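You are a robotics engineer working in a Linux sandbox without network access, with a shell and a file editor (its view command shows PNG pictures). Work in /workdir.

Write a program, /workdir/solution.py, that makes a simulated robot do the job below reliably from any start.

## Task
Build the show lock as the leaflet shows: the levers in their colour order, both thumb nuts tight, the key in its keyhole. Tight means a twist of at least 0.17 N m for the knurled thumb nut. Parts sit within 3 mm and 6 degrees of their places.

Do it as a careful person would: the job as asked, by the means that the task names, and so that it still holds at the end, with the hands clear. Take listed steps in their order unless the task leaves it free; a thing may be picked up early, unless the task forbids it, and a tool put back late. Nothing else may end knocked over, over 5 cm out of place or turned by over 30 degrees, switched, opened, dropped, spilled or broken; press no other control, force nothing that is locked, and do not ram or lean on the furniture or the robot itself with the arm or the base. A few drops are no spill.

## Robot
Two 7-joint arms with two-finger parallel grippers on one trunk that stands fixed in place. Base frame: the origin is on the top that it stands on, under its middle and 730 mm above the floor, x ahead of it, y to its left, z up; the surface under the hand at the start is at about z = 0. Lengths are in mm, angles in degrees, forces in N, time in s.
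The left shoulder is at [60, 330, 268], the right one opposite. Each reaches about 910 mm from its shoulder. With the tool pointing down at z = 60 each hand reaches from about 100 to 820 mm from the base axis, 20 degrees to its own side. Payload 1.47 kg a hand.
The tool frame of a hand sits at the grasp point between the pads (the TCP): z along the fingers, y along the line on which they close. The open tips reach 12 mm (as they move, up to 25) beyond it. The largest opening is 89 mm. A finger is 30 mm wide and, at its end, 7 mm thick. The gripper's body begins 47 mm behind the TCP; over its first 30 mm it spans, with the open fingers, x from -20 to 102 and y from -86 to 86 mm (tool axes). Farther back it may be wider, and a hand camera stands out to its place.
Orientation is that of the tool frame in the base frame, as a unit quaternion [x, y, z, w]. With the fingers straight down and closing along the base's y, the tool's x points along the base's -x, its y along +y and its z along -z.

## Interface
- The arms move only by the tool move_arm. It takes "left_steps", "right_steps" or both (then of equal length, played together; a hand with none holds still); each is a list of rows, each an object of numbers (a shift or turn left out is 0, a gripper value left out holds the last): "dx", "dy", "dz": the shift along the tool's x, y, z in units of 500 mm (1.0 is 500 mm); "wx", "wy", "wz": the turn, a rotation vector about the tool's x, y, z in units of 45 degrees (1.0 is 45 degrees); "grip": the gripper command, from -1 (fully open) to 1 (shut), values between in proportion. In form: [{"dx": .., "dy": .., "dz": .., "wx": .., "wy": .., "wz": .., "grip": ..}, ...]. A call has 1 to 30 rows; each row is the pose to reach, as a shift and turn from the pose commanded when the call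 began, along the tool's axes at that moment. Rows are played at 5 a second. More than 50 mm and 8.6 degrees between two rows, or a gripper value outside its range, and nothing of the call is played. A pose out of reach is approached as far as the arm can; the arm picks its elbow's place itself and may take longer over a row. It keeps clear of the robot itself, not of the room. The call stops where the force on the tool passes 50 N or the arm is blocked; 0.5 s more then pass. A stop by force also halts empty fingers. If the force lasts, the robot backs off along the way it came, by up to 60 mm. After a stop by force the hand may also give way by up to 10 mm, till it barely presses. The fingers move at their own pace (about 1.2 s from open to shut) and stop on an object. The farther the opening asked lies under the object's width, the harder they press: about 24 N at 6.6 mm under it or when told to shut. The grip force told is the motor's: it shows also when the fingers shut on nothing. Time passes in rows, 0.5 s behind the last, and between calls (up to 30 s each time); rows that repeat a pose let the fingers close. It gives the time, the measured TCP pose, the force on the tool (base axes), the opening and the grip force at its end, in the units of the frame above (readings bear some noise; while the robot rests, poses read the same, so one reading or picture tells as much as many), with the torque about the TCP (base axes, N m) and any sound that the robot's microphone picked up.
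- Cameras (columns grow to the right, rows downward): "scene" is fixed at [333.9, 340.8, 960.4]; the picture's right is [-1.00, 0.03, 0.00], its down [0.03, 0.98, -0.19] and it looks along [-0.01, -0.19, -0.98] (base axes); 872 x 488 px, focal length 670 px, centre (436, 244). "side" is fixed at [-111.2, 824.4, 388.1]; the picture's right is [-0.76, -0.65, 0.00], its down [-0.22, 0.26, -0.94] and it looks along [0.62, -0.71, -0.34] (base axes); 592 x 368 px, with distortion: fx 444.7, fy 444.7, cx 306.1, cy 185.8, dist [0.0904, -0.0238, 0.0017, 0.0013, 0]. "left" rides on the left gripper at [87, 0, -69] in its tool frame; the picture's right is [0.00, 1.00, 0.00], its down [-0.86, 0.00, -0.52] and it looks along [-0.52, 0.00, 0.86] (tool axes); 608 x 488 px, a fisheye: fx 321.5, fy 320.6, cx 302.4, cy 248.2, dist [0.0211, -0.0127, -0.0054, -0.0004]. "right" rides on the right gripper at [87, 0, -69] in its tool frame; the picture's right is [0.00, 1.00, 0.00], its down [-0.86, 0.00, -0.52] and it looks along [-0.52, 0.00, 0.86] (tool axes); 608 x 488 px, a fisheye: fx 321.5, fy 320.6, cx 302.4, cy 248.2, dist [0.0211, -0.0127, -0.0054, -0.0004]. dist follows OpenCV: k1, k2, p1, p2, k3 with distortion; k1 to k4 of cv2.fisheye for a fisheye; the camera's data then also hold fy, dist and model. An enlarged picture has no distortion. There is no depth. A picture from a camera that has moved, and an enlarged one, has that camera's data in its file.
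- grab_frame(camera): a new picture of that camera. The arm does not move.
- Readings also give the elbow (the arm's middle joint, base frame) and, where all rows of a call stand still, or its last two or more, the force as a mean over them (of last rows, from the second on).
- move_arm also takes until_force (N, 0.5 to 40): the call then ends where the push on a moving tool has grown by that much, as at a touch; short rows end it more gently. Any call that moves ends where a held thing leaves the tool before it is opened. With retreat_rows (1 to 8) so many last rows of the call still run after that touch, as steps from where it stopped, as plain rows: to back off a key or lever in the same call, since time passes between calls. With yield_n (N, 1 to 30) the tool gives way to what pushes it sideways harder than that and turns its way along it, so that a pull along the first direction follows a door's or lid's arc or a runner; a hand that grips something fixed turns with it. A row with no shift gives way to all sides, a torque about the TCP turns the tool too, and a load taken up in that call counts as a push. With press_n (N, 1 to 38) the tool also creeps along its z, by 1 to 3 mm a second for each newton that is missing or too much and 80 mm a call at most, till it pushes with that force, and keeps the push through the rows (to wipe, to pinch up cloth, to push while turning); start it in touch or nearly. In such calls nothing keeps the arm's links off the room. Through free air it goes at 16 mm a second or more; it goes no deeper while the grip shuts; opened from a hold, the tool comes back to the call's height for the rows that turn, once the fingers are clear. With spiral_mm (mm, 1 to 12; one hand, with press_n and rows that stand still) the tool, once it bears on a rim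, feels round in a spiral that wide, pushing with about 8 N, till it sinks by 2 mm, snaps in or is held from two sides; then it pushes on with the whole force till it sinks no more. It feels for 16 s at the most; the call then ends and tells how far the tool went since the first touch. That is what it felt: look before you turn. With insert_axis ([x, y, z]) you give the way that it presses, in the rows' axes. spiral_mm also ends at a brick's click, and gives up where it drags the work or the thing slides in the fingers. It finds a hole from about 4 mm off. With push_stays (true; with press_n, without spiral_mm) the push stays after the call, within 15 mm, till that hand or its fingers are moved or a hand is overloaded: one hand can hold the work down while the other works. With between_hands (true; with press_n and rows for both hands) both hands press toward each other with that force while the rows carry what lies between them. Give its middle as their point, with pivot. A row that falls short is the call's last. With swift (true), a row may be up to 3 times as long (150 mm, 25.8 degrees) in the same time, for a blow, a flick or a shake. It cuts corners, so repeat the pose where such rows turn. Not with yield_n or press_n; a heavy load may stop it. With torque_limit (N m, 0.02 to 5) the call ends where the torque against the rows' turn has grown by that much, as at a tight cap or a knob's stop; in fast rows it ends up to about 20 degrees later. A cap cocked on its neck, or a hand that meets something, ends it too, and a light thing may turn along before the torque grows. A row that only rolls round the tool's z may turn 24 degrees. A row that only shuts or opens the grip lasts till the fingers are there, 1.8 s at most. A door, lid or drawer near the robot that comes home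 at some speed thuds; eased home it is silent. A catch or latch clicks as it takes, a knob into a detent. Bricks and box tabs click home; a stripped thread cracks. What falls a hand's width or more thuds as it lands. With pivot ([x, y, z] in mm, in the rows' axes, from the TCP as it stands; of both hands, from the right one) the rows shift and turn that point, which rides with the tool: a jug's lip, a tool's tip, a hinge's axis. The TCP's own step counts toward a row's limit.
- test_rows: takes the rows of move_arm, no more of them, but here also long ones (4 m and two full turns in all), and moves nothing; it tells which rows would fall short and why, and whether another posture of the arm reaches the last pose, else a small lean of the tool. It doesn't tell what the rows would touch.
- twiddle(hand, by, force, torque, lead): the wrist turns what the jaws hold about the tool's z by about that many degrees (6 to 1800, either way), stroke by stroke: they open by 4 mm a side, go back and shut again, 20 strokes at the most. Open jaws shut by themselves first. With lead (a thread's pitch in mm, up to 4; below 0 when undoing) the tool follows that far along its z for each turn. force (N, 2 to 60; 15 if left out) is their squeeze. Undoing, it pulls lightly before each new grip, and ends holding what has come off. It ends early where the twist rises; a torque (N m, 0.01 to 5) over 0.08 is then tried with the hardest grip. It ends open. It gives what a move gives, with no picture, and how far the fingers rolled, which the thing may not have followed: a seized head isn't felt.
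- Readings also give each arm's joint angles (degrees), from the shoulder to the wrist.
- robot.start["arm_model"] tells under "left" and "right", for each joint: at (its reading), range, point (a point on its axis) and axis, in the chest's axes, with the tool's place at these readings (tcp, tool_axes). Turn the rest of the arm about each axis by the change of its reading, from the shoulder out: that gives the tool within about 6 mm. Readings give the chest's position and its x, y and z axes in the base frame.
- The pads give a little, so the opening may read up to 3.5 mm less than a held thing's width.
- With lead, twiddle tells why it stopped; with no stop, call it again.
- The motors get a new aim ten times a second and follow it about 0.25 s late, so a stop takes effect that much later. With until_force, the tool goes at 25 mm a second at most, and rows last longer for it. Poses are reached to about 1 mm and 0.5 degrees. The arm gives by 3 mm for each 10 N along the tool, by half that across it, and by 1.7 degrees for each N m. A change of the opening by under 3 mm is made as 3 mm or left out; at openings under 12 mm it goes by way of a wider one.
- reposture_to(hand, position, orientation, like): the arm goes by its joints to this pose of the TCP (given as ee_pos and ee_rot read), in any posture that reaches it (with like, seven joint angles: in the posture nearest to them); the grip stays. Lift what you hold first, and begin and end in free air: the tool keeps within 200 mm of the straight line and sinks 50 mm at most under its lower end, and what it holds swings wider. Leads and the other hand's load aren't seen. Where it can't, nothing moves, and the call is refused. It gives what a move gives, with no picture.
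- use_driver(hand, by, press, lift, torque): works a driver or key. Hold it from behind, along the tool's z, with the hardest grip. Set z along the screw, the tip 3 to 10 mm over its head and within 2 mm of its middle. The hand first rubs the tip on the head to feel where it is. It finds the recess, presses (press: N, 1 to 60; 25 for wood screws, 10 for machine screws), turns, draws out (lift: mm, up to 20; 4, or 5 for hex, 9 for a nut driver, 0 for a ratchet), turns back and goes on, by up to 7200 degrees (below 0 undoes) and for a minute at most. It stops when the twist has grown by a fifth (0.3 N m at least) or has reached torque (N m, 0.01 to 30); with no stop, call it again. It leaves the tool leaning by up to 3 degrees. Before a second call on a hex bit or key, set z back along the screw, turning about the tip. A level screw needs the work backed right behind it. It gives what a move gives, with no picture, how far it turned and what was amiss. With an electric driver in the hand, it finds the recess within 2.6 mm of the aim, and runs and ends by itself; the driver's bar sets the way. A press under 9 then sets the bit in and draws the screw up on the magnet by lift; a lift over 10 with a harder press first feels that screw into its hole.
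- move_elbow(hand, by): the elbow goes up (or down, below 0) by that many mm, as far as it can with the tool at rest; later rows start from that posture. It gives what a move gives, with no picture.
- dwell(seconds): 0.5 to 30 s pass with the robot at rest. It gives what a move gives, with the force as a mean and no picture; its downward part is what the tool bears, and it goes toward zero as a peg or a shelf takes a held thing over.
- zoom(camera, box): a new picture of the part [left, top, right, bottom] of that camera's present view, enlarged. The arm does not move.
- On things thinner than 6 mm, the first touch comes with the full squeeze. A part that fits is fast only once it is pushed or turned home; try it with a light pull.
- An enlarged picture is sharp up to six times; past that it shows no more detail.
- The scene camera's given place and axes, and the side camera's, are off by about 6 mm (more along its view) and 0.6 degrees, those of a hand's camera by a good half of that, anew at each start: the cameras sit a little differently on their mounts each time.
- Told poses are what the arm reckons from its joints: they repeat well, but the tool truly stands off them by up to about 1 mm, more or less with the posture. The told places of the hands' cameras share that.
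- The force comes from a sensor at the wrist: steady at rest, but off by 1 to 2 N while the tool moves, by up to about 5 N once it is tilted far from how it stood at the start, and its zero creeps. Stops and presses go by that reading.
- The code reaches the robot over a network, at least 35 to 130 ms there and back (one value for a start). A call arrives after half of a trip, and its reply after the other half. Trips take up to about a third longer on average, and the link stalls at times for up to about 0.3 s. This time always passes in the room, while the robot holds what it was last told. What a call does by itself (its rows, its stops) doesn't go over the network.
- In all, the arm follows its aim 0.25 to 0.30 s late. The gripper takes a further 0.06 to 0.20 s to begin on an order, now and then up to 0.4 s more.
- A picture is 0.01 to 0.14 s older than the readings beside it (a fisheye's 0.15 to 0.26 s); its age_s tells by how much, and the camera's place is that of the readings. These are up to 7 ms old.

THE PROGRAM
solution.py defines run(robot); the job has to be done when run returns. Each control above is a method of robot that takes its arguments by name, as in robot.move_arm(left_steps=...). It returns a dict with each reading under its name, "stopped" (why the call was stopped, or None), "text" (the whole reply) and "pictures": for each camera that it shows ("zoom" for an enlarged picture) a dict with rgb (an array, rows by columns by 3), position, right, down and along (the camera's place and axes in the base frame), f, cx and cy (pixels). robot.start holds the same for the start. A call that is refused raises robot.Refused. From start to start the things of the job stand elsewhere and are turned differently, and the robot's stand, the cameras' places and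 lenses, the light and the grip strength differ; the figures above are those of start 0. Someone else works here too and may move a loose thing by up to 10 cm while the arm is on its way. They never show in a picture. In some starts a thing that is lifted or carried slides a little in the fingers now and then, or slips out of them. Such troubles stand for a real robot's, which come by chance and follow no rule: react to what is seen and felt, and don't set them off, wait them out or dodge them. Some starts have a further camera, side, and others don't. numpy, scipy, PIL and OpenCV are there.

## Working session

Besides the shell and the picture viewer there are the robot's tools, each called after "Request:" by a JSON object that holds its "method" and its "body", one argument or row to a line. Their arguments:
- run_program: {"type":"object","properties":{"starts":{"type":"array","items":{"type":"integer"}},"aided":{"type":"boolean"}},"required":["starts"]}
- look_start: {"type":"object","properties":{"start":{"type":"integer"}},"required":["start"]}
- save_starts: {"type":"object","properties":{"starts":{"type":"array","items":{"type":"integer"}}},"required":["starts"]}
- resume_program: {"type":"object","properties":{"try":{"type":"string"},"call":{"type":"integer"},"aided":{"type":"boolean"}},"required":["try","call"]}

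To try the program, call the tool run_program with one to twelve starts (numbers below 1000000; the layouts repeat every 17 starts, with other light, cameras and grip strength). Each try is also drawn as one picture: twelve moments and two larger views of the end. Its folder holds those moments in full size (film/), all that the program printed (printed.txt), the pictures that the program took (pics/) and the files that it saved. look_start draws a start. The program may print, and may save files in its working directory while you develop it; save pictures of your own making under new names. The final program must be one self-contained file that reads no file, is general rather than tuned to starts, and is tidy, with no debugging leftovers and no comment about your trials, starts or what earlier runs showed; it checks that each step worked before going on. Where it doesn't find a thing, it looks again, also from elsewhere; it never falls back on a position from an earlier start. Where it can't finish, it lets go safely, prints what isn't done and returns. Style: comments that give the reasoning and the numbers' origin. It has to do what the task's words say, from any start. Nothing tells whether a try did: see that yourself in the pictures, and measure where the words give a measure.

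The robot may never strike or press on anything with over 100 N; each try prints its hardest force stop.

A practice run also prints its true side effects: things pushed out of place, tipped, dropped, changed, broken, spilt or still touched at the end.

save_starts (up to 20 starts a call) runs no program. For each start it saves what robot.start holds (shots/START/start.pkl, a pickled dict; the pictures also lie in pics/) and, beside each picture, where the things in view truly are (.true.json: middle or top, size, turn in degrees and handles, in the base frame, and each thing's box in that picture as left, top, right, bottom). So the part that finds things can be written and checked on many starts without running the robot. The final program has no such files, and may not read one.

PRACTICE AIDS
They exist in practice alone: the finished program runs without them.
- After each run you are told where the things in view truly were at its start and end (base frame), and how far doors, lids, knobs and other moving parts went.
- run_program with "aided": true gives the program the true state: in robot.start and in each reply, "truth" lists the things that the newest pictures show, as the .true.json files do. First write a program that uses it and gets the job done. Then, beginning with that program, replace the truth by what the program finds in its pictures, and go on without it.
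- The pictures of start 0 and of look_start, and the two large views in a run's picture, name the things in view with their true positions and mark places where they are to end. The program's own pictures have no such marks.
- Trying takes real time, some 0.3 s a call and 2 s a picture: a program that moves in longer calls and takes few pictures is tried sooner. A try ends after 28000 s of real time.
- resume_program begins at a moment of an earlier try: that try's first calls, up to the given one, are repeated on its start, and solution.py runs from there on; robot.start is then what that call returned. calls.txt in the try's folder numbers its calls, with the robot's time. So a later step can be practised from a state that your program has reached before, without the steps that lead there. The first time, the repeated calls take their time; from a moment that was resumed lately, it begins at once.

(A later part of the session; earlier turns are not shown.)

```bash
cd /workdir; cat src/60_bench.py
```

```text
# ---------------------------------------------------------------------------------------
# Finding things
# ---------------------------------------------------------------------------------------

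# Spots that the left camera looks down on, with the wrist's twist. The first six cover the
# table; the others show it again from other sides.
LOOKOUTS = [(300, 180, 135), (270, 400, 135), (470, 370, 135), (470, 140, 135), (430, -70, 90),
            (250, -40, 135), (250, 130, -120), (350, -120, -90), (430, 120, -120),
            (420, 330, -120), (290, 340, -120), (330, 230, 90)]
SURE = 0.68    # wrong shapes and wrong turns score under 0.6, right ones over 0.75
LIKELY = 0.55  # enough for a thing that is expected just there


class Bench:
    """Knows where everything is, and looks again when it does not."""

    def __init__(self, robot):
        readings = dict(robot.start)
        # The arms' feet, and the camera's post between them.
        self.map = TableMap([(robot.start["arm_model"][side]["point"][0][:2], 62)
                             for side in ("left", "right")] + [((0, 0), 52)])
        self.arms = [Arm(robot, side, readings, self.map) for side in ("left", "right")]
        self.left, self.right = self.arms
        self.active = self.right
        # The case can be held by a wall, above the latch and between the other parts.
        self.case = Part("case", CASE, "black", (7000, 19000), grips=[
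            *grips(30, -44.5, RIM - 11, 3, [0, 180]), *grips(-25, -44.5, RIM - 11, 3, [0, 180]),
            *grips(-10, 44.5, RIM - 11, 3, [0, 180]), *grips(-62.5, -3, RIM - 11, 3, [90, 270])])
        self.block = Part("key's block", BLOCK, "wood", (1200, 3800))
        self.parts = parts_in_order()
        self.key, self.levers = self.parts[-1], [p for p in self.parts if p.shape is LEVER]
        self.ribs = {}
        self.held = None    # the grip on the part in the active hand
        self.ending = None  # how that part is to go in
        self.case_lost = self.case_slid = False
        self.current, self.done = self.case, []
        self.chance = np.random.default_rng(0)

    # --- what is known

    def where(self, part):
        return self.case.pose @ part.pose if part.seated else part.pose

    def things(self, but=None):
        """Shapes and poses of all that is known."""
        return [(p.shape, self.where(p)) for p in [self.case, self.block, *self.parts]
                if p is not but and p.pose is not None]

    def hiders(self, but=None):
        """Those that hide what is behind them; the cover is clear."""
        return [(shape, T) for shape, T in self.things(but) if shape is not COVER]

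    def ribs_and_things(self, but=None):
        return self.things(but) + [(RIB, T) for T in self.ribs.values()]

    def surroundings(self, but=None):
        """Those that are not part of the lock."""
        return [(shape, T) for shape, T in self.ribs_and_things(but)
                if np.linalg.norm((T - self.case.pose)[:2, 3]) > 70]

    def note(self, part, T):
        if part.flips and T[2, 2] < -0.5:
            T = T @ pose(z=2 * part.shape.centre[2], pitch=180)
        part.pose, part.last_seen = T, apply(T, part.shape.centre)
        if part.shape is LEVER and abs(T[2, 3] - 18) < 1 and lean_of(T) < 2:
            self.ribs[part] = raised(T, -T[2, 3])

    # --- the arms

    def park(self, arm):
        if arm is self.left:
            # Its shoulder bulges to one side; swung round, it lets the right hand near its foot.
            arm.retire(55, swung=True)
        else:
            arm.retire(-25)

    def use(self, arm):
        """One arm works at a time; the other waits off to its side."""
        if arm is not self.active:
            self.park(self.active)
            self.active = arm
        if not self.held:
            arm.unwind()
        if not arm.calibrated and self.case.pose is not None:
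            self.calibrate(arm)

    def calibrate(self, arm):
        """Finds the camera's true place: only from there does the case seem to keep still."""
        told, seen = [], []
        # Were the case always in mid-picture, its turn could not be told from the camera's.
        for twist, dx, dy in ((140, 50, 0), (70, 0, 50), (0, 50, -50), (-70, 0, -50), (-140, 50, 50)):
            spots = [(self.case.pose[:3, 3] + [side * dx, side * dy, 30], 250, twist, tilt)
                     for tilt, side in ((-10, 1), (-10, -1), (-28, 1), (10, -1))]
            if any(arm.aim(*spot) for spot in spots):
                view = arm.look_closely(apply(self.case.pose, CASE.corners), 14)
                start = search(CASE, view, [self.case.pose @ pose(yaw=a) for a in (-2, 0, 2)], 20)[0]
                found = self.fit_case(view.nearer_and_farther(CASE, start, range(-14, 15, 2)), view,
                                      (20, 20, 20, 2, 2, 5))
                if found.score > SURE:
                    told.append(view.told)
                    seen.append(inv(view.pose) @ found.pose)

        def misfit(v):
            # A degree counts as 2 mm. The last terms: the case stands on the table, and the
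            # camera is within some 4 mm and 0.4 degrees of its told place.
            fix, case = step(v[:6]), self.case.pose @ step(v[6:])
            return np.concatenate([between(case, T @ fix @ S) * [1, 1, 1, 2, 2, 2]
                                   for T, S in zip(told, seen)]
                                  + [[0.3 * case[2, 3]], 0.04 * v[:3], 0.4 * v[3:6]])

        while len(told) >= 3:
            solved = least_squares(misfit, np.zeros(12))
            errors = np.abs(solved.fun[:6 * len(told)])
            if errors.max() < 1.2:
                arm.fix, arm.calibrated = step(solved.x[:6]), True
                return self.note(self.case, self.case.pose @ step(solved.x[6:]))
            del told[errors.argmax() // 6], seen[errors.argmax() // 6]
        raise self.lose_case(f"the {arm.side} camera could not be calibrated on the case")

    # --- searching

    def scan(self, arm, wanted):
        """Looks for the wanted things, upright, from where the arm is."""
        view = arm.look()
        if arm.calibrated:
            self.map.add(view)
        for part in wanted:
            for spot in patches(view, part):
                taken = any(np.linalg.norm(apply(T, shape.centre)[:2] - spot[:2]) < 14
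                            for shape, T in self.things() if shape not in (CASE, COVER))
                if part.pose is None and not taken:
                    close = arm.look_closely(spot[None], 1.25 * part.shape.radius + 10)
                    found = recognise(part, close, spot)
                    if found.score > SURE:
                        self.note(part, found.pose)

    def tour(self, lookouts):
        """Takes the left camera over one spot after another."""
        for x, y, twist in lookouts:
            self.use(self.left)
            if self.left.aim(np.array([x, y, 0.0]), 380, twist, -28):
                yield

    def look_round(self, point, distance, apart_from=None):
        """Takes the camera to one side of the point after another, never twice to the same spot."""
        arm = self.active
        for twist in sorted((130, 50, 0, -50, -130), key=lambda t: abs(t - arm.polar(arm.pose)[3])):
            twist += self.chance.uniform(-15, 15)
            tilts = (-20, 0, -35, 20) if apart_from is None else (-5, -20, 20)
            if any(arm.aim(point, distance, twist, tilt, apart_from) for tilt in tilts):
                yield

    def survey(self, wanted, at_least):
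        for n, _ in enumerate(self.tour(LOOKOUTS), 1):
            self.scan(self.left, [p for p in wanted if p.pose is None])
            if n >= at_least and all(p.pose is not None for p in wanted):
                break
        for shape, T in self.ribs_and_things():
            self.map.explain(shape, T)

    def find(self, part):
        """Looks for a thing that is not where it was: first about there, then everywhere."""
        part.pose = None
        if part is self.key and self.find_key_in_block():
            return
        last = np.r_[LOOKOUTS[0][:2], 0] if part.last_seen is None else part.last_seen * [1, 1, 0]
        lookouts = sorted(LOOKOUTS, key=lambda spot: np.linalg.norm(spot[:2] - last[:2]))
        for n, _ in enumerate(chain(self.look_round(last, 300), self.tour(lookouts))):
            if self.hunt(part, last, thorough=n > 0):
                return
        raise Trouble(f"the {part.name} is nowhere to be seen")

    def hunt(self, part, last, thorough):
        """Looks for a part that may have fallen, from where the arm is."""
        arm, wide = self.active, self.active.look()
        self.review_case(wide)
        known, guesses = self.ribs_and_things(part), []
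        lookalikes = [(p.shape, self.where(p)) for p in self.parts
                      if p.colour == part.colour and p.pose is not None]
        spots, mat = patches(wide, part, lookalikes, fallen=True), mat_colour(wide.image)
        # The case's board can pass for copper or brass, so patches on it get a turn of their own.
        spots = sorted(spots, key=lambda spot: np.linalg.norm(spot - last))
        on_case = CASE.contains(apply(inv(self.case.pose), np.reshape(spots, (-1, 3))) * [1, 1, 0] + UP)
        spots = [*islice(compress(spots, ~on_case), 3), *islice(compress(spots, on_case), 2)]
        if part.shape in (COVER, KEY) and np.linalg.norm(last - self.case.pose[:3, 3]) < 90:
            # If these drop into their places, the one's colour is lost and the other stands on end.
            T = self.case.pose @ part.seat
            view = arm.look_closely(apply(T, part.shape.corners), 10)
            shape = view.model(part.shape, T)
            starts = search(shape, view, [T @ pose(yaw=a) for a in range(-12, 13, 3)], 8, 3)
            guesses.append((best_fit(shape, starts, [view], [5] * 6, 2.5, self.hiders(part)), view))
            spots.append(apply(T, part.shape.centre))
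        elif thorough and part.shape is not LEVER and np.linalg.norm(arm.pose[:2, 3] - last[:2]) < 200:
            # On another part of its own colour it makes no patch.
            spots.append(last + [0, 0, FLOOR])
        for spot in spots:
            view = heed_colour(arm.look_closely(spot[None], 1.6 * part.shape.radius + 14), part, mat, spot)
            found = recognise_fallen(part, view, spot, known, level=True)
            if found.score < SURE + 0.1 and thorough and np.linalg.norm(spot - last) < 120:
                found = max(found, recognise_fallen(part, view, spot, known, level=False),
                            key=lambda f: f.score)
            guesses.append((found, view))
        return any(found.score > LIKELY and self.confirm(part, found.pose, view, mat)
                   for found, view in sorted(guesses, key=lambda guess: -guess[0].score))

    def confirm(self, part, T, first, mat):
        """One picture tells the ray on which a part lies, a second from aside how far along."""
        arm, shape, centre = self.active, part.shape, apply(T, part.shape.centre)
        if any(p is not part and p.shape is shape and p.pose is not None and shape is not LEVER
               and np.linalg.norm(apply(self.where(p), shape.centre) - centre) < 12 for p in self.parts):
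            return False
        # Turned over about its length, a part may look much the same.
        over = pose(*shape.centre, *((180, 0, 0) if shape is KEY else (0, 0, 180))) @ pose(*-shape.centre)
        starts = [U for V in (T, T @ over) for U in first.nearer_and_farther(shape, V, range(-24, 25, 3))]
        for _ in islice(self.look_round(centre, 200, first.eye), 3):
            second = arm.look_closely(np.vstack([apply(U, shape.corners) for U in starts]), 5)
            options = [first, heed_colour(second, part, mat, centre)], [9] * 6, 2.5, self.hiders(part)
            T, score = best_fit(shape.whole, starts, *options)
            # A flat thing tipped one way looks much as if tipped the other; most lie at rest.
            at_rest = fit(shape.whole, shape.laid(T, shape.settles(-T[2, :3])), *options)
            if at_rest.score > score - 0.05:
                T, score = at_rest
            # A shape that has only latched on to the edges of another thing is sunk in that thing.
            core = apply(T, shape.whole.points - 1.5 * shape.whole.outward)
            sunk = max(other.contains(apply(inv(U), core)).mean() for other, U in self.things(part))
            if score > SURE and sunk < 0.25:
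                self.note(part, shape.settled(T))
                self.review_case(arm.look())
                return True
        return False

    def lose_case(self, why):
        self.case_lost = True
        return Trouble(why)

    def find_case(self):
        """With parts in it the case's colour is no guide, but it cannot have gone far."""
        arm, (x, y), yaw = self.active, self.case.pose[:2, 3], yaw_of(self.case.pose)
        for _ in self.look_round(np.array([x, y, 0]), 340):
            view, starts = arm.look(), []
            for dx, dy in product((-75, 0, 75), repeat=2):
                poses = [pose(x + dx, y + dy, 0, yaw + a) for a in np.arange(-80, 81, 2.5)]
                starts += search(CASE, view, poses, 40, 2)
            found = max((self.fit_case([T], view, (9, 9, 5, 0.5, 0.5, 5)) for T in starts),
                        key=lambda f: f.score)
            if found.score > SURE:
                self.case_lost = False
                return self.note(self.case, found.pose)
        raise Trouble("the case is nowhere to be seen")

    def find_key_in_block(self):
        """That is where it waits, and where it falls back to if it slips early."""
        for _ in range(2):
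            if self.block.pose is None:
                self.find(self.block)
            for _ in islice(self.look_round(apply(self.block.pose, KEY.centre), 230), 3):
                if self.look_at_key(self.active):
                    return True
            if self.look_at_loose(self.active, self.block):
                return False
            self.block.pose = None
        return False

    # --- measuring

    def look_at_key(self, arm):
        """Measures the key in its block, which shows its turn better than it does itself."""
        corners = np.vstack([BLOCK.corners, apply(KEY_IN_BLOCK, KEY.corners)])
        view = arm.look_closely(apply(self.block.pose, corners), 8)
        if not self.measure_loose(self.block, view):
            return False
        T = self.block.pose @ KEY_IN_BLOCK
        found = fit(view.model(KEY, T), T, [view], (1, 1, 1, 2, 2, 5), 2.5, self.hiders(self.key))
        if found.score > LIKELY:
            self.note(self.key, T)
        return found.score > LIKELY

    def look_at_loose(self, arm, part):
        """Measures a loose part from close by; False if it has gone."""
        if part is self.key and self.block.pose is not None and np.allclose(
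                part.pose, self.block.pose @ KEY_IN_BLOCK):
            return self.look_at_key(arm)
        return self.measure_loose(part, arm.look_closely(apply(part.pose, part.shape.corners), 10))

    def measure_loose(self, part, view):
        T, shape = part.pose, view.model(part.shape, part.pose)
        middle = pose(*apply(T, shape.centre))
        turned = [middle @ pose(yaw=a) @ inv(middle) @ T for a in (-3, 0, 3)]
        found = best_fit(shape, [T] + search(shape, view, turned, 8, 2), [view],
                         lying_freedom(part.shape), 2.5, self.hiders(part))
        if found.score > LIKELY + 0.05:
            self.note(part, found.pose)
        return found.score > LIKELY + 0.05

    def fit_case(self, starts, view, freedom, held=()):
        # The cover's own edges would be taken for those of the walls below it.
        contents = [(p.shape, starts[0] @ p.pose) for p in self.parts if p.seated]
        return best_fit(CASE, starts, [view], freedom, 2, contents + list(held))

    def review_case(self, view):
        """Whatever falls on the case or is dragged over it may shift it."""
        if angle(view.pose[:3, 2], self.case.pose[:3, 3] - view.eye) < 30:
            with suppress(Trouble):
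                self.measure_case(view)

    def measure_case(self, view, held=()):
        freedom = 3, 3, 0.15, 0.1, 0.1, 2
        T = pose(*self.case.pose[:2, 3], 0, yaw_of(self.case.pose))
        found = self.fit_case([T], view, freedom, held)
        if found.score < SURE:
            starts = search(CASE, view, [T @ pose(yaw=a) for a in range(-8, 9, 2)], 15, 3)
            found = self.fit_case([found.pose] + starts, view, freedom, held)
        if found.score < LIKELY:
            raise self.lose_case("the case is not where it was")
        self.case_lost = False
        self.note(self.case, found.pose)

    def look_at_seated(self, arm, part):
        """The part's pose in the case, or None if it is not about where it is expected."""
        T = self.where(part)
        view = arm.look_closely(apply(T, part.shape.corners), 8)
        shape = view.model(part.shape, T)
        # A nut can only be higher or lower on its stud, and the key may lean toward its bit.
        freedom = {NUT: (0.3, 0.3, 4, 0.5, 0.5, 1), KEY: (1, 1, 1, 3, 3, 3)}.get(
            part.shape, (2, 2, 0.5, 0.5, 0.5, 3))
        options = [view], freedom, 2, self.hiders(part)
        leans = (0, 2, 4, 6) if part is self.key else (0,)
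        found = best_fit(shape, [T @ pose(roll=lean) for lean in leans], *options)
        if found.score < SURE:
            starts = search(shape, view, [T @ pose(yaw=a) for a in range(-12, 13, 3)], 8, 3)
            found = best_fit(shape, [found.pose] + starts, *options)
        return inv(self.case.pose) @ found.pose if found.score > LIKELY else None

    def look_at_held(self, arm, part, grip, lifted=True):
        """The grip as it really is; the pads fix three of its six freedoms.

        One picture hardly tells x from z. Before the lift z is known, as the part still lies
        there; after it, what changes is that the part sinks or swings.
        """
        T = arm.pose @ inv(grip.pose)
        view = arm.look_closely(apply(T, part.shape.corners), 7)
        shape, pads = view.model(part.shape, T), grip.pose @ pose(z=tip_reach(grip.width) - 6)
        spin = 6 if part.shape.radius < 20 or part.shape is COVER else 0.7
        freedom = (0.2, 0.4, 2, 0.5, 1.5, spin) if lifted else (2, 0.5, 0.3, 0.7, 0.5, spin)
        options = dict(others=self.hiders(part), axes=pads)
        found = fit(shape, T, [view], freedom, 2, **options)
        if found.score < SURE or np.abs(between(T @ pads, found.pose @ pads))[:3].max() > 1.5:
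            slides = product((-3, 0, 3), (0, 3, 6) if lifted else (0,), (-20, -10, 0, 10, 20))
            slid = [T @ pads @ pose(x, 0, z, pitch=pitch) @ inv(pads) for x, z, pitch in slides]
            other = best_fit(shape, slid, [view], (1, 0.5, 5 if lifted else 0.3, 0.5, 8, spin),
                             **options)
            found = other if other.score > found.score + 0.08 else found
        if found.score < 0.45:
            raise Trouble(f"the {part.name} is not in the fingers as it should be")
        return grip._replace(pose=inv(found.pose) @ arm.pose)
```

```bash
cd /workdir; cat src/65_plan.py src/45_job.py
```

```text
# ---------------------------------------------------------------------------------------
# Planning: which arm, which grip, and by way of which place
# ---------------------------------------------------------------------------------------

LATCH_OUT = 13.0  # the latch goes in this far out, so that the fingers stay outside the wall
SLACK = 10.0      # the fingers come down this much wider than the part
SNUG = 5.0        # or this much, where there is no more room
CLUTTER = 18.0    # the rests are this high; few other things on the mat are higher

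Plan = namedtuple("Plan", "cost arm grip gap target", defaults=(None,))


def hover(T):
    """Where the hand waits and looks: 115 mm off, partly above and partly behind."""
    return raised(T @ pose(z=-69), 46)


def lift(part, T):
    """The way up with a part, slowly off its rest; the key has to leave its block as well."""
    return raised(T, 12), raised(T, 46 if part.shape is KEY else 13), hover(T)


def pushing(grip, out):
    """The shut fingers, leaning as in that grip, with their edge this far from the latch's nose."""
    # The nose, at y = -6, meets the middle of one finger, 16 mm above its tip.
    return downward(51 + out, -2.5, 20, 0, 180 - lean_of(grip.pose)) @ pose(-15, 0, 16 - tip_reach(0))


def release(arm, part, grip):
    """The best attitude in which to let a held part go: cost, pose, and its pose at rest.

    Best is to end upright, with little to topple and little to fall once the hand is down.
    """
    shape, hand = part.shape, apply(grip.pose, hand_points(grip.width + SNUG))
    attitudes = [np.eye(4)] + [pose(pitch=180)] * part.flips
    attitudes += [downward(0, 0, 0, 0, tilt) @ inv(grip.pose) for tilt in range(-70, 61, 5)]
    options = []
    for T in attitudes:
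        if 180 - lean_of(T @ grip.pose) < arm.most_tilt:
            down = shape.settles(-T[2, :3])
            low = min(shape.lowest(T), apply(T, hand)[:, 2].min())
            cost = part.off_upright(down) / 3 + angle(-T[2, :3], down) / 8 + shape.lowest(T) - low
            T = pose(*-apply(T, shape.centre)[:2], -low) @ T
            options.append((cost, T, down))
    cost, T, down = min(options, key=lambda option: option[0])
    return cost, T, shape.laid(T, down)


class Planner(Bench):
    def endings(self, part):
        """Every way to put the part in that leaves the hand room."""
        # The grips are made to fit the inside of the case; only the key's lean over it.
        room = self.map.room(self.things(part) if part is self.key else self.surroundings(part), 0)
        for arm, grip, turn in product(self.arms, part.grips, part.turns):
            target = part.seat @ pose(LATCH_OUT * (part.shape is LATCH), yaw=turn)
            T = self.case.pose @ target @ grip.pose
            if room(apply(T, hand_points(grip.width))) >= 2:
                cost = 1.5 * arm.strain(T) + grip.penalty + 4 * part.failures(T)
                yield Plan(cost, arm, grip, grip.width + SNUG, target)

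    def approaches(self, part):
        """Returns a function: the ways in which the arms can come at the part with a grip."""
        room, wary = (self.map.room(self.ribs_and_things(part), height) for height in (CLUTTER, 45))

        def ways(grip):
            T = part.pose @ grip.pose
            # Shutting a little too far shows whether anything else would be caught as well.
            if lean_of(T) < 122 or room(apply(T, hand_points(max(0, grip.width - 2)))) < 0:
                return []
            options = []
            for slack, tightness in ((SLACK, 0), (SNUG, 2)) if grip.width else ((0, 0),):
                points = hand_points(grip.width + slack)
                points = np.vstack([apply(T @ pose(z=-back), points) for back in (0, 15, 40)])
                if (margin := room(points)) >= 0:
                    options.append((16 / (2 + margin) + tightness + 4 * (wary(points) < 0), slack))
            if not options:
                return []
            cost, slack = min(options)
            return [Plan(cost + 8 * part.failures(T) + arm.strain(T) + 3 * (arm is not self.active),
                         arm, grip, grip.width + slack) for arm in self.arms if arm.strain(T) < np.inf]
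        return ways

    def can_work(self, arm, part, T, gap):
        """The robot keeps clear of its own left foot, so toward that a little must be to spare."""
        toward = self.left.shoulder[:2] - T[:2, 3]
        if np.linalg.norm(toward) < 220 and abs(arm.gap - gap) > 3.5:
            # Reach is tested with the fingers as they stand.
            arm.set_gap(gap)
        return arm.reaches(hover(T), T, pose(*2 * unit(toward)) @ T, *lift(part, T))

    def first_in_reach(self, part, plans, stations):
        """The cheapest plan whose stations, each a pose and a gap, its arm can reach."""
        plans, tested = sorted((p for p in plans if p.cost < np.inf), key=lambda p: p.cost), {}
        for arm in dict.fromkeys(p.arm for p in plans):
            self.use(arm)
            for plan in [p for p in plans if p.arm is arm][:150]:
                for T, gap in stations(plan):
                    key = arm.side, (np.round(T, 2) + 0.0).tobytes()
                    if key not in tested:
                        tested[key] = self.can_work(arm, part, T, gap)
                    if not tested[key]:
                        break
                else:
                    return plan
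        return None

    def plan(self, part):
        """How to take the part, if it can be; without a target it has to be moved first."""
        def at_part(plan):
            return [(part.pose @ plan.grip.pose, plan.gap)]

        def at_case(plan):
            push = self.case.pose @ part.seat @ pushing(plan.grip, LATCH_OUT + 5), 0
            return ([(self.case.pose @ plan.target @ plan.grip.pose, plan.grip.width + SNUG)]
                    + [push] * (part.shape is LATCH))

        ways, every = self.approaches(part), list(self.endings(part))
        # Rather than come to an awkward ending, or one that has failed, the part changes hands.
        for most in (20, 45):
            endings = [ending for ending in every if ending.cost - ending.grip.penalty < most]
            direct = [way._replace(cost=way.cost + ending.cost, target=ending.target)
                      for ending in endings for way in ways(ending.grip) if way.arm is ending.arm]
            self.ending = self.first_in_reach(part, direct, lambda plan: at_part(plan) + at_case(plan))
            if self.ending:
                return self.ending
            as_it_lies = [ending for ending in endings if lean_of(part.pose @ ending.grip.pose) > 122]
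            self.ending = self.first_in_reach(part, as_it_lies or endings, at_case)
            if self.ending:
                break
        else:
            raise OutOfReach(f"no arm can reach the place of the {part.name}")
        moves = []
        for grip in chain(part.pinch_grips(), part.turners):
            moves += [way._replace(cost=way.cost + grip.penalty + release(way.arm, part, grip)[0])
                      for way in ways(grip)]
        return self.first_in_reach(part, moves, at_part)

    def plan_drag(self, part, goal):
        """Where to set the shut fingers on the part, to draw it along to that pose."""
        ways, room = self.approaches(part), self.map.room(self.ribs_and_things(part), CLUTTER)
        track = [part.pose @ step(share * between(part.pose, goal)) for share in np.linspace(0, 1, 9)]
        plans = [way._replace(cost=way.cost + grip.penalty) for grip in part.presses()
                 if all(room(apply(T @ grip.pose, hand_points(0))) >= 0 for T in track)
                 for way in ways(grip)]
        return self.first_in_reach(part, plans, lambda p: [(T @ p.grip.pose, 0) for T in track[::8]])

    def ways_out(self, part):
        """Poses to which a hemmed-in part could be dragged for a better hold, the best first."""
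        room = self.map.room(self.ribs_and_things(part), CLUTTER)
        points, holds = apply(part.pose, part.shape.whole.points), list(part.pinch_grips())
        hands = [apply(part.pose @ grip.pose, hand_points(grip.width + SNUG))
                 for grip in holds[::len(holds) // 40 + 1] + part.grips]

        def merit(v):
            track = np.linspace(0, v, int(np.linalg.norm(v) / 7) + 1)[1:]
            margins = np.array([[room(points + u + up * UP) for up in (1, 4, 10)] for u in track])
            # It may lean on something at first, but must not plough on through it.
            ploughed = np.linalg.norm(track[margins[:, 1] < 0], axis=1).max(initial=0)
            return (np.mean(np.minimum(margins, 8) + 8 * (margins >= 0)) - 2 * max(0, ploughed - 16)
                    + 10 * any(room(hand + v) >= 1 for hand in hands)
                    - np.linalg.norm(v) / 30 + self.chance.uniform(0, 1))

        shifts = [apply(pose(yaw=a), [length, 0, 0])
                  for a, length in product(range(0, 360, 15), (15, 30, 60, 100, 150))]
        return [pose(*v) @ part.pose for v in sorted(shifts, key=merit, reverse=True)[:6]]

    def plan_slide(self):
        """How to slide the case away from the left foot, and by what shift.

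        42 mm keeps it within the 5 cm that anything may end from where it was.
        """
        case, room = self.case, self.map.room(self.surroundings(), CLUTTER)
        plans = [way for ways in [self.approaches(case)] for grip in case.grips for way in ways(grip)]
        away = unit((case.pose[:3, 3] - self.left.shoulder) * [1, 1, 0])
        footprint = apply(case.pose, CASE.points) * [1, 1, 0]
        for length, turn in product((42, 28), (0, 25, -25, 50, -50)):
            shift = length * apply(pose(yaw=turn), away)
            ends = case.pose, pose(*shift) @ case.pose
            if min(room(footprint + share * shift) for share in (0.5, 1)) >= 2:
                if plan := self.first_in_reach(case, plans, lambda p: [(T @ p.grip.pose, p.gap) for T in ends]):
                    return plan, shift
        return None, None

    def free_place(self, arm, part):
        """Where on the mat this arm can let the part go, and how the part will lie there."""
        room, grip, then = self.map.room(self.ribs_and_things(part), 45), self.held, self.ending
        _, T, resting = release(arm, part, grip)
        tool, next_tool = T @ grip.pose, resting @ then.grip.pose
        points = [apply(U, part.shape.points[::6]) * [1, 1, 0] for U in (T, resting)]
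        # What stands about may be taller than assumed, so the wrist keeps well above it.
        hand = hand_points(grip.width + SLACK)
        points.append(apply(tool, hand) - np.outer(hand[:, 2] < -120, 60 * UP))
        ready = lean_of(next_tool) > 122
        if ready:
            points.append(apply(next_tool, hand_points(then.grip.width + SLACK)))
        points, options = np.vstack(points).clip((-np.inf, -np.inf, 0)), []
        for x, y in product(range(160, 480, 20), range(-140, 500, 20)):
            if room(np.array([[x, y, 0]])) == 14 and self.map.on_mat(np.array([[x, y + 90, 0]])):
                for place in (pose(x, y, 0, yaw) for yaw in range(0, 360, 30)):
                    margin = room(apply(place, points))
                    if margin >= 4 and (cost := arm.strain(place @ tool)) < np.inf:
                        cost += 24 / margin + 4 * part.failures(place, within=50)
                        cost += then.arm.strain(place @ next_tool if ready else place @ tool)
                        # Both arms are at ease from 230 mm off the left foot.
                        cost += max(0, 230 - np.linalg.norm((x, y) - self.left.shoulder[:2])) / 10
                        options.append((cost + np.linalg.norm((place - arm.pose)[:2, 3]) / 300, place))
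        for _, place in sorted(options, key=lambda option: option[0])[:60]:
            if arm.reaches(hover(place @ tool), place @ tool):
                part.failed.append(place)
                return place @ T, place @ resting
        raise Trouble(f"there is no free place for the {part.name}")


# ---------------------------------------------------------------------------------------
# The job: which parts, in what order, where they go and how they are held
# ---------------------------------------------------------------------------------------

# pose is the tool's in the part's frame; the penalty ranks grips that would all do.
Grip = namedtuple("Grip", "pose width penalty", defaults=(0.0,))
# A place where the pads can close on a part, across its x, y or z, or on a round section.
Pinch = namedtuple("Pinch", "point across width")
X, Y, Z, ROUND = 0, 1, 2, None
ALL_ROUND = range(0, 360, 20)
# Any farther, and the camera (positive tilts) or the gripper's body would meet the table.
TILTS = (0, 15, -15, 25, 35, -30, -45, -55)


def grips(x, y, tip, width, yaws, penalty=0.0):
    """Upright grips with the finger tips at (x, y, tip)."""
    return [Grip(downward(x, y, tip + tip_reach(width), yaw), width, penalty) for yaw in yaws]


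def corner_grips(frame, x, z, depth, width, yaws_and_tilts, penalty):
    """Tilted grips. The fingers' lower edge passes through (x, 0, z) and ends depth beyond it."""
    return [Grip(frame @ downward(x, 0, z, yaw, tilt) @ pose(-15 * np.sign(tilt), 0, depth - tip_reach(width)),
                 width, penalty) for yaw, tilt in yaws_and_tilts]


@dataclass(eq=False)
class Part:
    name: str
    shape: Shape
    colour: str
    patch: tuple             # least and greatest area of that colour, seen from above
    period: int = 360        # it is the same after this turn; 0 if it is round
    rests: tuple = (0,)      # heights at which it waits
    seat: np.ndarray = None  # its place in the case
    entry: float = 0.0       # height of its underside just above what it has to go into or over
    grips: list = field(default_factory=list)    # those that it can be put in with
    pinches: list = field(default_factory=list)  # for moving it to a better place first
    turners: list = field(default_factory=list)  # grips for turning it right side up
    flips: bool = False      # it is the same upside down
    snag: float = 6.0        # least height above its place at which it could get stuck
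    pose: np.ndarray = None  # on the table, or in the case once it is seated
    seated: bool = False
    last_seen: np.ndarray = None
    failed: list = field(default_factory=list)   # poses that have been tried in vain
    fumbles: int = 0         # how often in a row it could not be taken

    @property
    def turns(self):
        return range(0, 360, self.period) if self.period else ALL_ROUND

    def failures(self, T, within=15):
        return sum(np.abs(between(T, U)).max() < within for U in self.failed)

    def off_upright(self, down):
        """How far it would be from lying as it can be put in from; the key may lie flat."""
        turn = angle(down, -UP)
        return abs(turn - 90) if self.shape is KEY else min(turn, 180 - turn) if self.flips else turn

    def pinch_grips(self):
        """Ways to pinch it however it lies, with the tool tilted about its closing line."""
        floor = self.shape.lowest(self.pose) + 0.8
        for point, across, width in self.pinches:
            point, axis = apply(self.pose, point), self.pose[:3, Z if across is ROUND else across]
            bearing, rise = np.degrees(np.arctan2(axis[1], axis[0])), 90 - angle(axis, UP)
            if across is ROUND:
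                sides = product(ALL_ROUND if abs(rise) > 72 else (bearing, bearing + 180), [0])
            else:
                # A slight lean is put right by the pads as they close.
                roll = rise * (abs(rise) > 8)
                sides = [(bearing - 90, roll), (bearing + 90, -roll)] if abs(rise) < 35 else []
            for (yaw, roll), tilt, x in product(sides, TILTS, range(-10, 11, 5)):
                # The point lies x off the pads' middle, and no deeper in than the floor allows.
                T = pose(*point, yaw, roll=roll) @ downward(0, 0, 0, 0, tilt)
                T = T @ pose(-x, 0, -tip_reach(width))
                deepest = (apply(T, hand_points(width + 2))[:, 2].min() - floor) / -T[2, 2]
                for depth in np.arange(min(9, deepest), min(2.5, point[2] - floor - 0.6), -3):
                    grip = inv(self.pose) @ T @ pose(z=depth)
                    if not self.shape.contains(apply(grip, pad_points(width))).any():
                        yield Grip(grip, width, (abs(tilt) + abs(roll) + abs(x)) / 10 + (9 - depth) / 2)

    def presses(self):
        """Ways to set the shut fingers on top of it."""
        points = apply(self.pose, self.shape.whole.points)
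        middle = apply(self.pose, self.shape.balance)
        for spot in [middle, *(0.7 * points + 0.3 * middle)[::len(points) // 8]]:
            under = np.linalg.norm(points[:, :2] - spot[:2], axis=1) < 16
            for yaw, tilt in product(range(0, 360, 30), (0, 25)) if under.any() else ():
                yield from corner_grips(inv(self.pose) @ pose(*spot[:2], 0, yaw), 0, points[under, 2].max(),
                                        0, 0, [(0, tilt)], np.linalg.norm(spot - middle) / 10 + tilt / 5)


def parts_in_order():
    parts = [
        # No finger fits between latch and wall, so it is held where its head sticks out. Where
        # the robot's own body is in the way there, the hand leans over the case.
        Part("latch bar", LATCH, "steel", (300, 1800), seat=pose(25, 33, FLOOR), entry=RIM + 3,
             grips=grips(43, 0, 3, 13.4, [0]) + corner_grips(pose(), 28, 24, 23, 13.4, [(0, 25)], 6),
             pinches=[Pinch((31, 0, 10), Y, 13.4), Pinch((31, 0, 10), Z, 20),
                      Pinch((37, -4, 10), X, 27.9), Pinch((37, -4, 16), X, 27.9),
                      *(Pinch((x, 0, 4), *side) for x in (-25, 0) for side in ((Y, 5.7), (Z, 8)))]),
        # The pivot stands at the very end of the bolt's slot; 0.3 mm inward gives it room.
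        Part("bolt", BOLT, "brass", (1300, 4000), seat=pose(21.4, 2, FLOOR), entry=RIM + 3,
             grips=grips(36.9, 0, 7, 37.4, [90, 270]),
             pinches=[Pinch((30, 0, 10.6), Y, 21.6), Pinch((34, 0, 10.6), Z, 20),
                      Pinch((44, 0, 10.6), Y, 21.6), Pinch((44, 0, 10.6), Z, 20),
                      Pinch((36.9, 0, 11), X, 37.4), Pinch((36.9, 0, 16), X, 37.4),
                      Pinch((0, 0, 1.8), Y, 16)]),
        # Holding the sleeve 3 mm off centre keeps the fingers from the wall.
        Part("sleeve", SLEEVE, "copper", (50, 600), seat=pose(*KEYWAY, FLOOR), entry=FLOOR + 7,
             grips=grips(0, 3, 13, 15, [90, 270]), flips=True, snag=4,
             pinches=[Pinch((0, 0, z), ROUND, 15) for z in (4.5, 11.5, 18.5)]
             + [Pinch((0, 0, 11.5), Z, 23)]),
        Part("follower", FOLLOWER, "brass", (130, 900), 180, seat=pose(*FOLLOWER_SEAT, FLOOR),
             entry=FLOOR + 7, grips=grips(0, 0, 25.3, 13.6, ALL_ROUND), snag=3.5,
             pinches=[Pinch((0, 0, z), ROUND, 13.6) for z in (3, 25, 29)] + [Pinch((0, 0, 16), Z, 32)])]
    # Levers are held at the window end, where the fingers miss the sleeve. On their ribs the
    # finger tips can reach below them.
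    for layer, name in enumerate(("red", "blue", "gold", "green", "purple")):
        parts.append(Part(name + " lever", LEVER, name.replace("gold", "brass"), (700, 2200),
                          rests=(18, 0), seat=pose(-1, 2, FLOOR + 3.55 + 3 * layer), entry=RIM + 3,
                          grips=grips(27, 0, -1.5, 30, [0, 180]) + grips(27, 0, 0.3, 30, [0, 180], 9),
                          pinches=[Pinch((3, 0, 1.5), Y, 30), Pinch((18, 0, 1.5), Y, 30),
                                   Pinch((-0.2, 0, 1.5), X, 58.5), Pinch((22, 0, 1.5), Z, 3),
                                   Pinch((-15, 0, 1.5), Z, 3)],
                          turners=corner_grips(pose(z=3, roll=180), 23, 0.2, 0, 30,
                                               [(180, 25), (0, -50)], 3)))
    parts += [
        Part("collar", COLLAR, "steel", (40, 330), 0, (18, 0), seat=pose(*PIVOT, FLOOR + 18.55),
             entry=RIM + 3, grips=grips(0, 0, 0.8, 15, ALL_ROUND), flips=True, snag=3,
             pinches=[Pinch((0, 0, 2.5), ROUND, 15), Pinch((0, 0, 2.5), Z, 4.6)]),
        Part("cover", COVER, "black", (130, 750), rests=(18, 9, 0), seat=pose(0, 0, RIM + 0.1),
             entry=STUD_TOP + 3, grips=grips(-4, 10, 8, 17, [0, 180]),
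             pinches=[Pinch((-4, 10, 17), ROUND, 17)])]
    parts += [Part("nut", NUT, "brass", (250, 750), 0, seat=pose(*stud, RIM + 4.05),
                   entry=STUD_TOP + 3, grips=grips(0, 0, 4.5, 23, ALL_ROUND),
                   pinches=[Pinch((0, 0, z), ROUND, 23) for z in (6, 11)] + [Pinch((0, 0, 6.5), Z, 13)])
              for stud in STUDS]
    # A key that lies flat is taken across its bow, by a hand that leans before and after.
    flat = [grip for side in (0, 180) for grip in corner_grips(
        pose(yaw=side, pitch=90), -64.5, -0.9, 0, 25.8, [(180, -45), (180, -55), (0, 35)], 20)]
    # Its weight is all on its bit's side; with its foot that way too, it stands straight.
    return parts + [Part("key", KEY, "steel", (200, 1000), entry=RIM + 8, snag=12,
                         seat=pose(KEYWAY[0], KEYWAY[1] - 0.5, FLOOR),
                         grips=grips(0, 0, 57, 4, [90, 270]) + flat,
                         pinches=[Pinch((0, 0, 64.5), Y, 25.8), Pinch((0, -4.3, 12), Y, 14.7)])]
```

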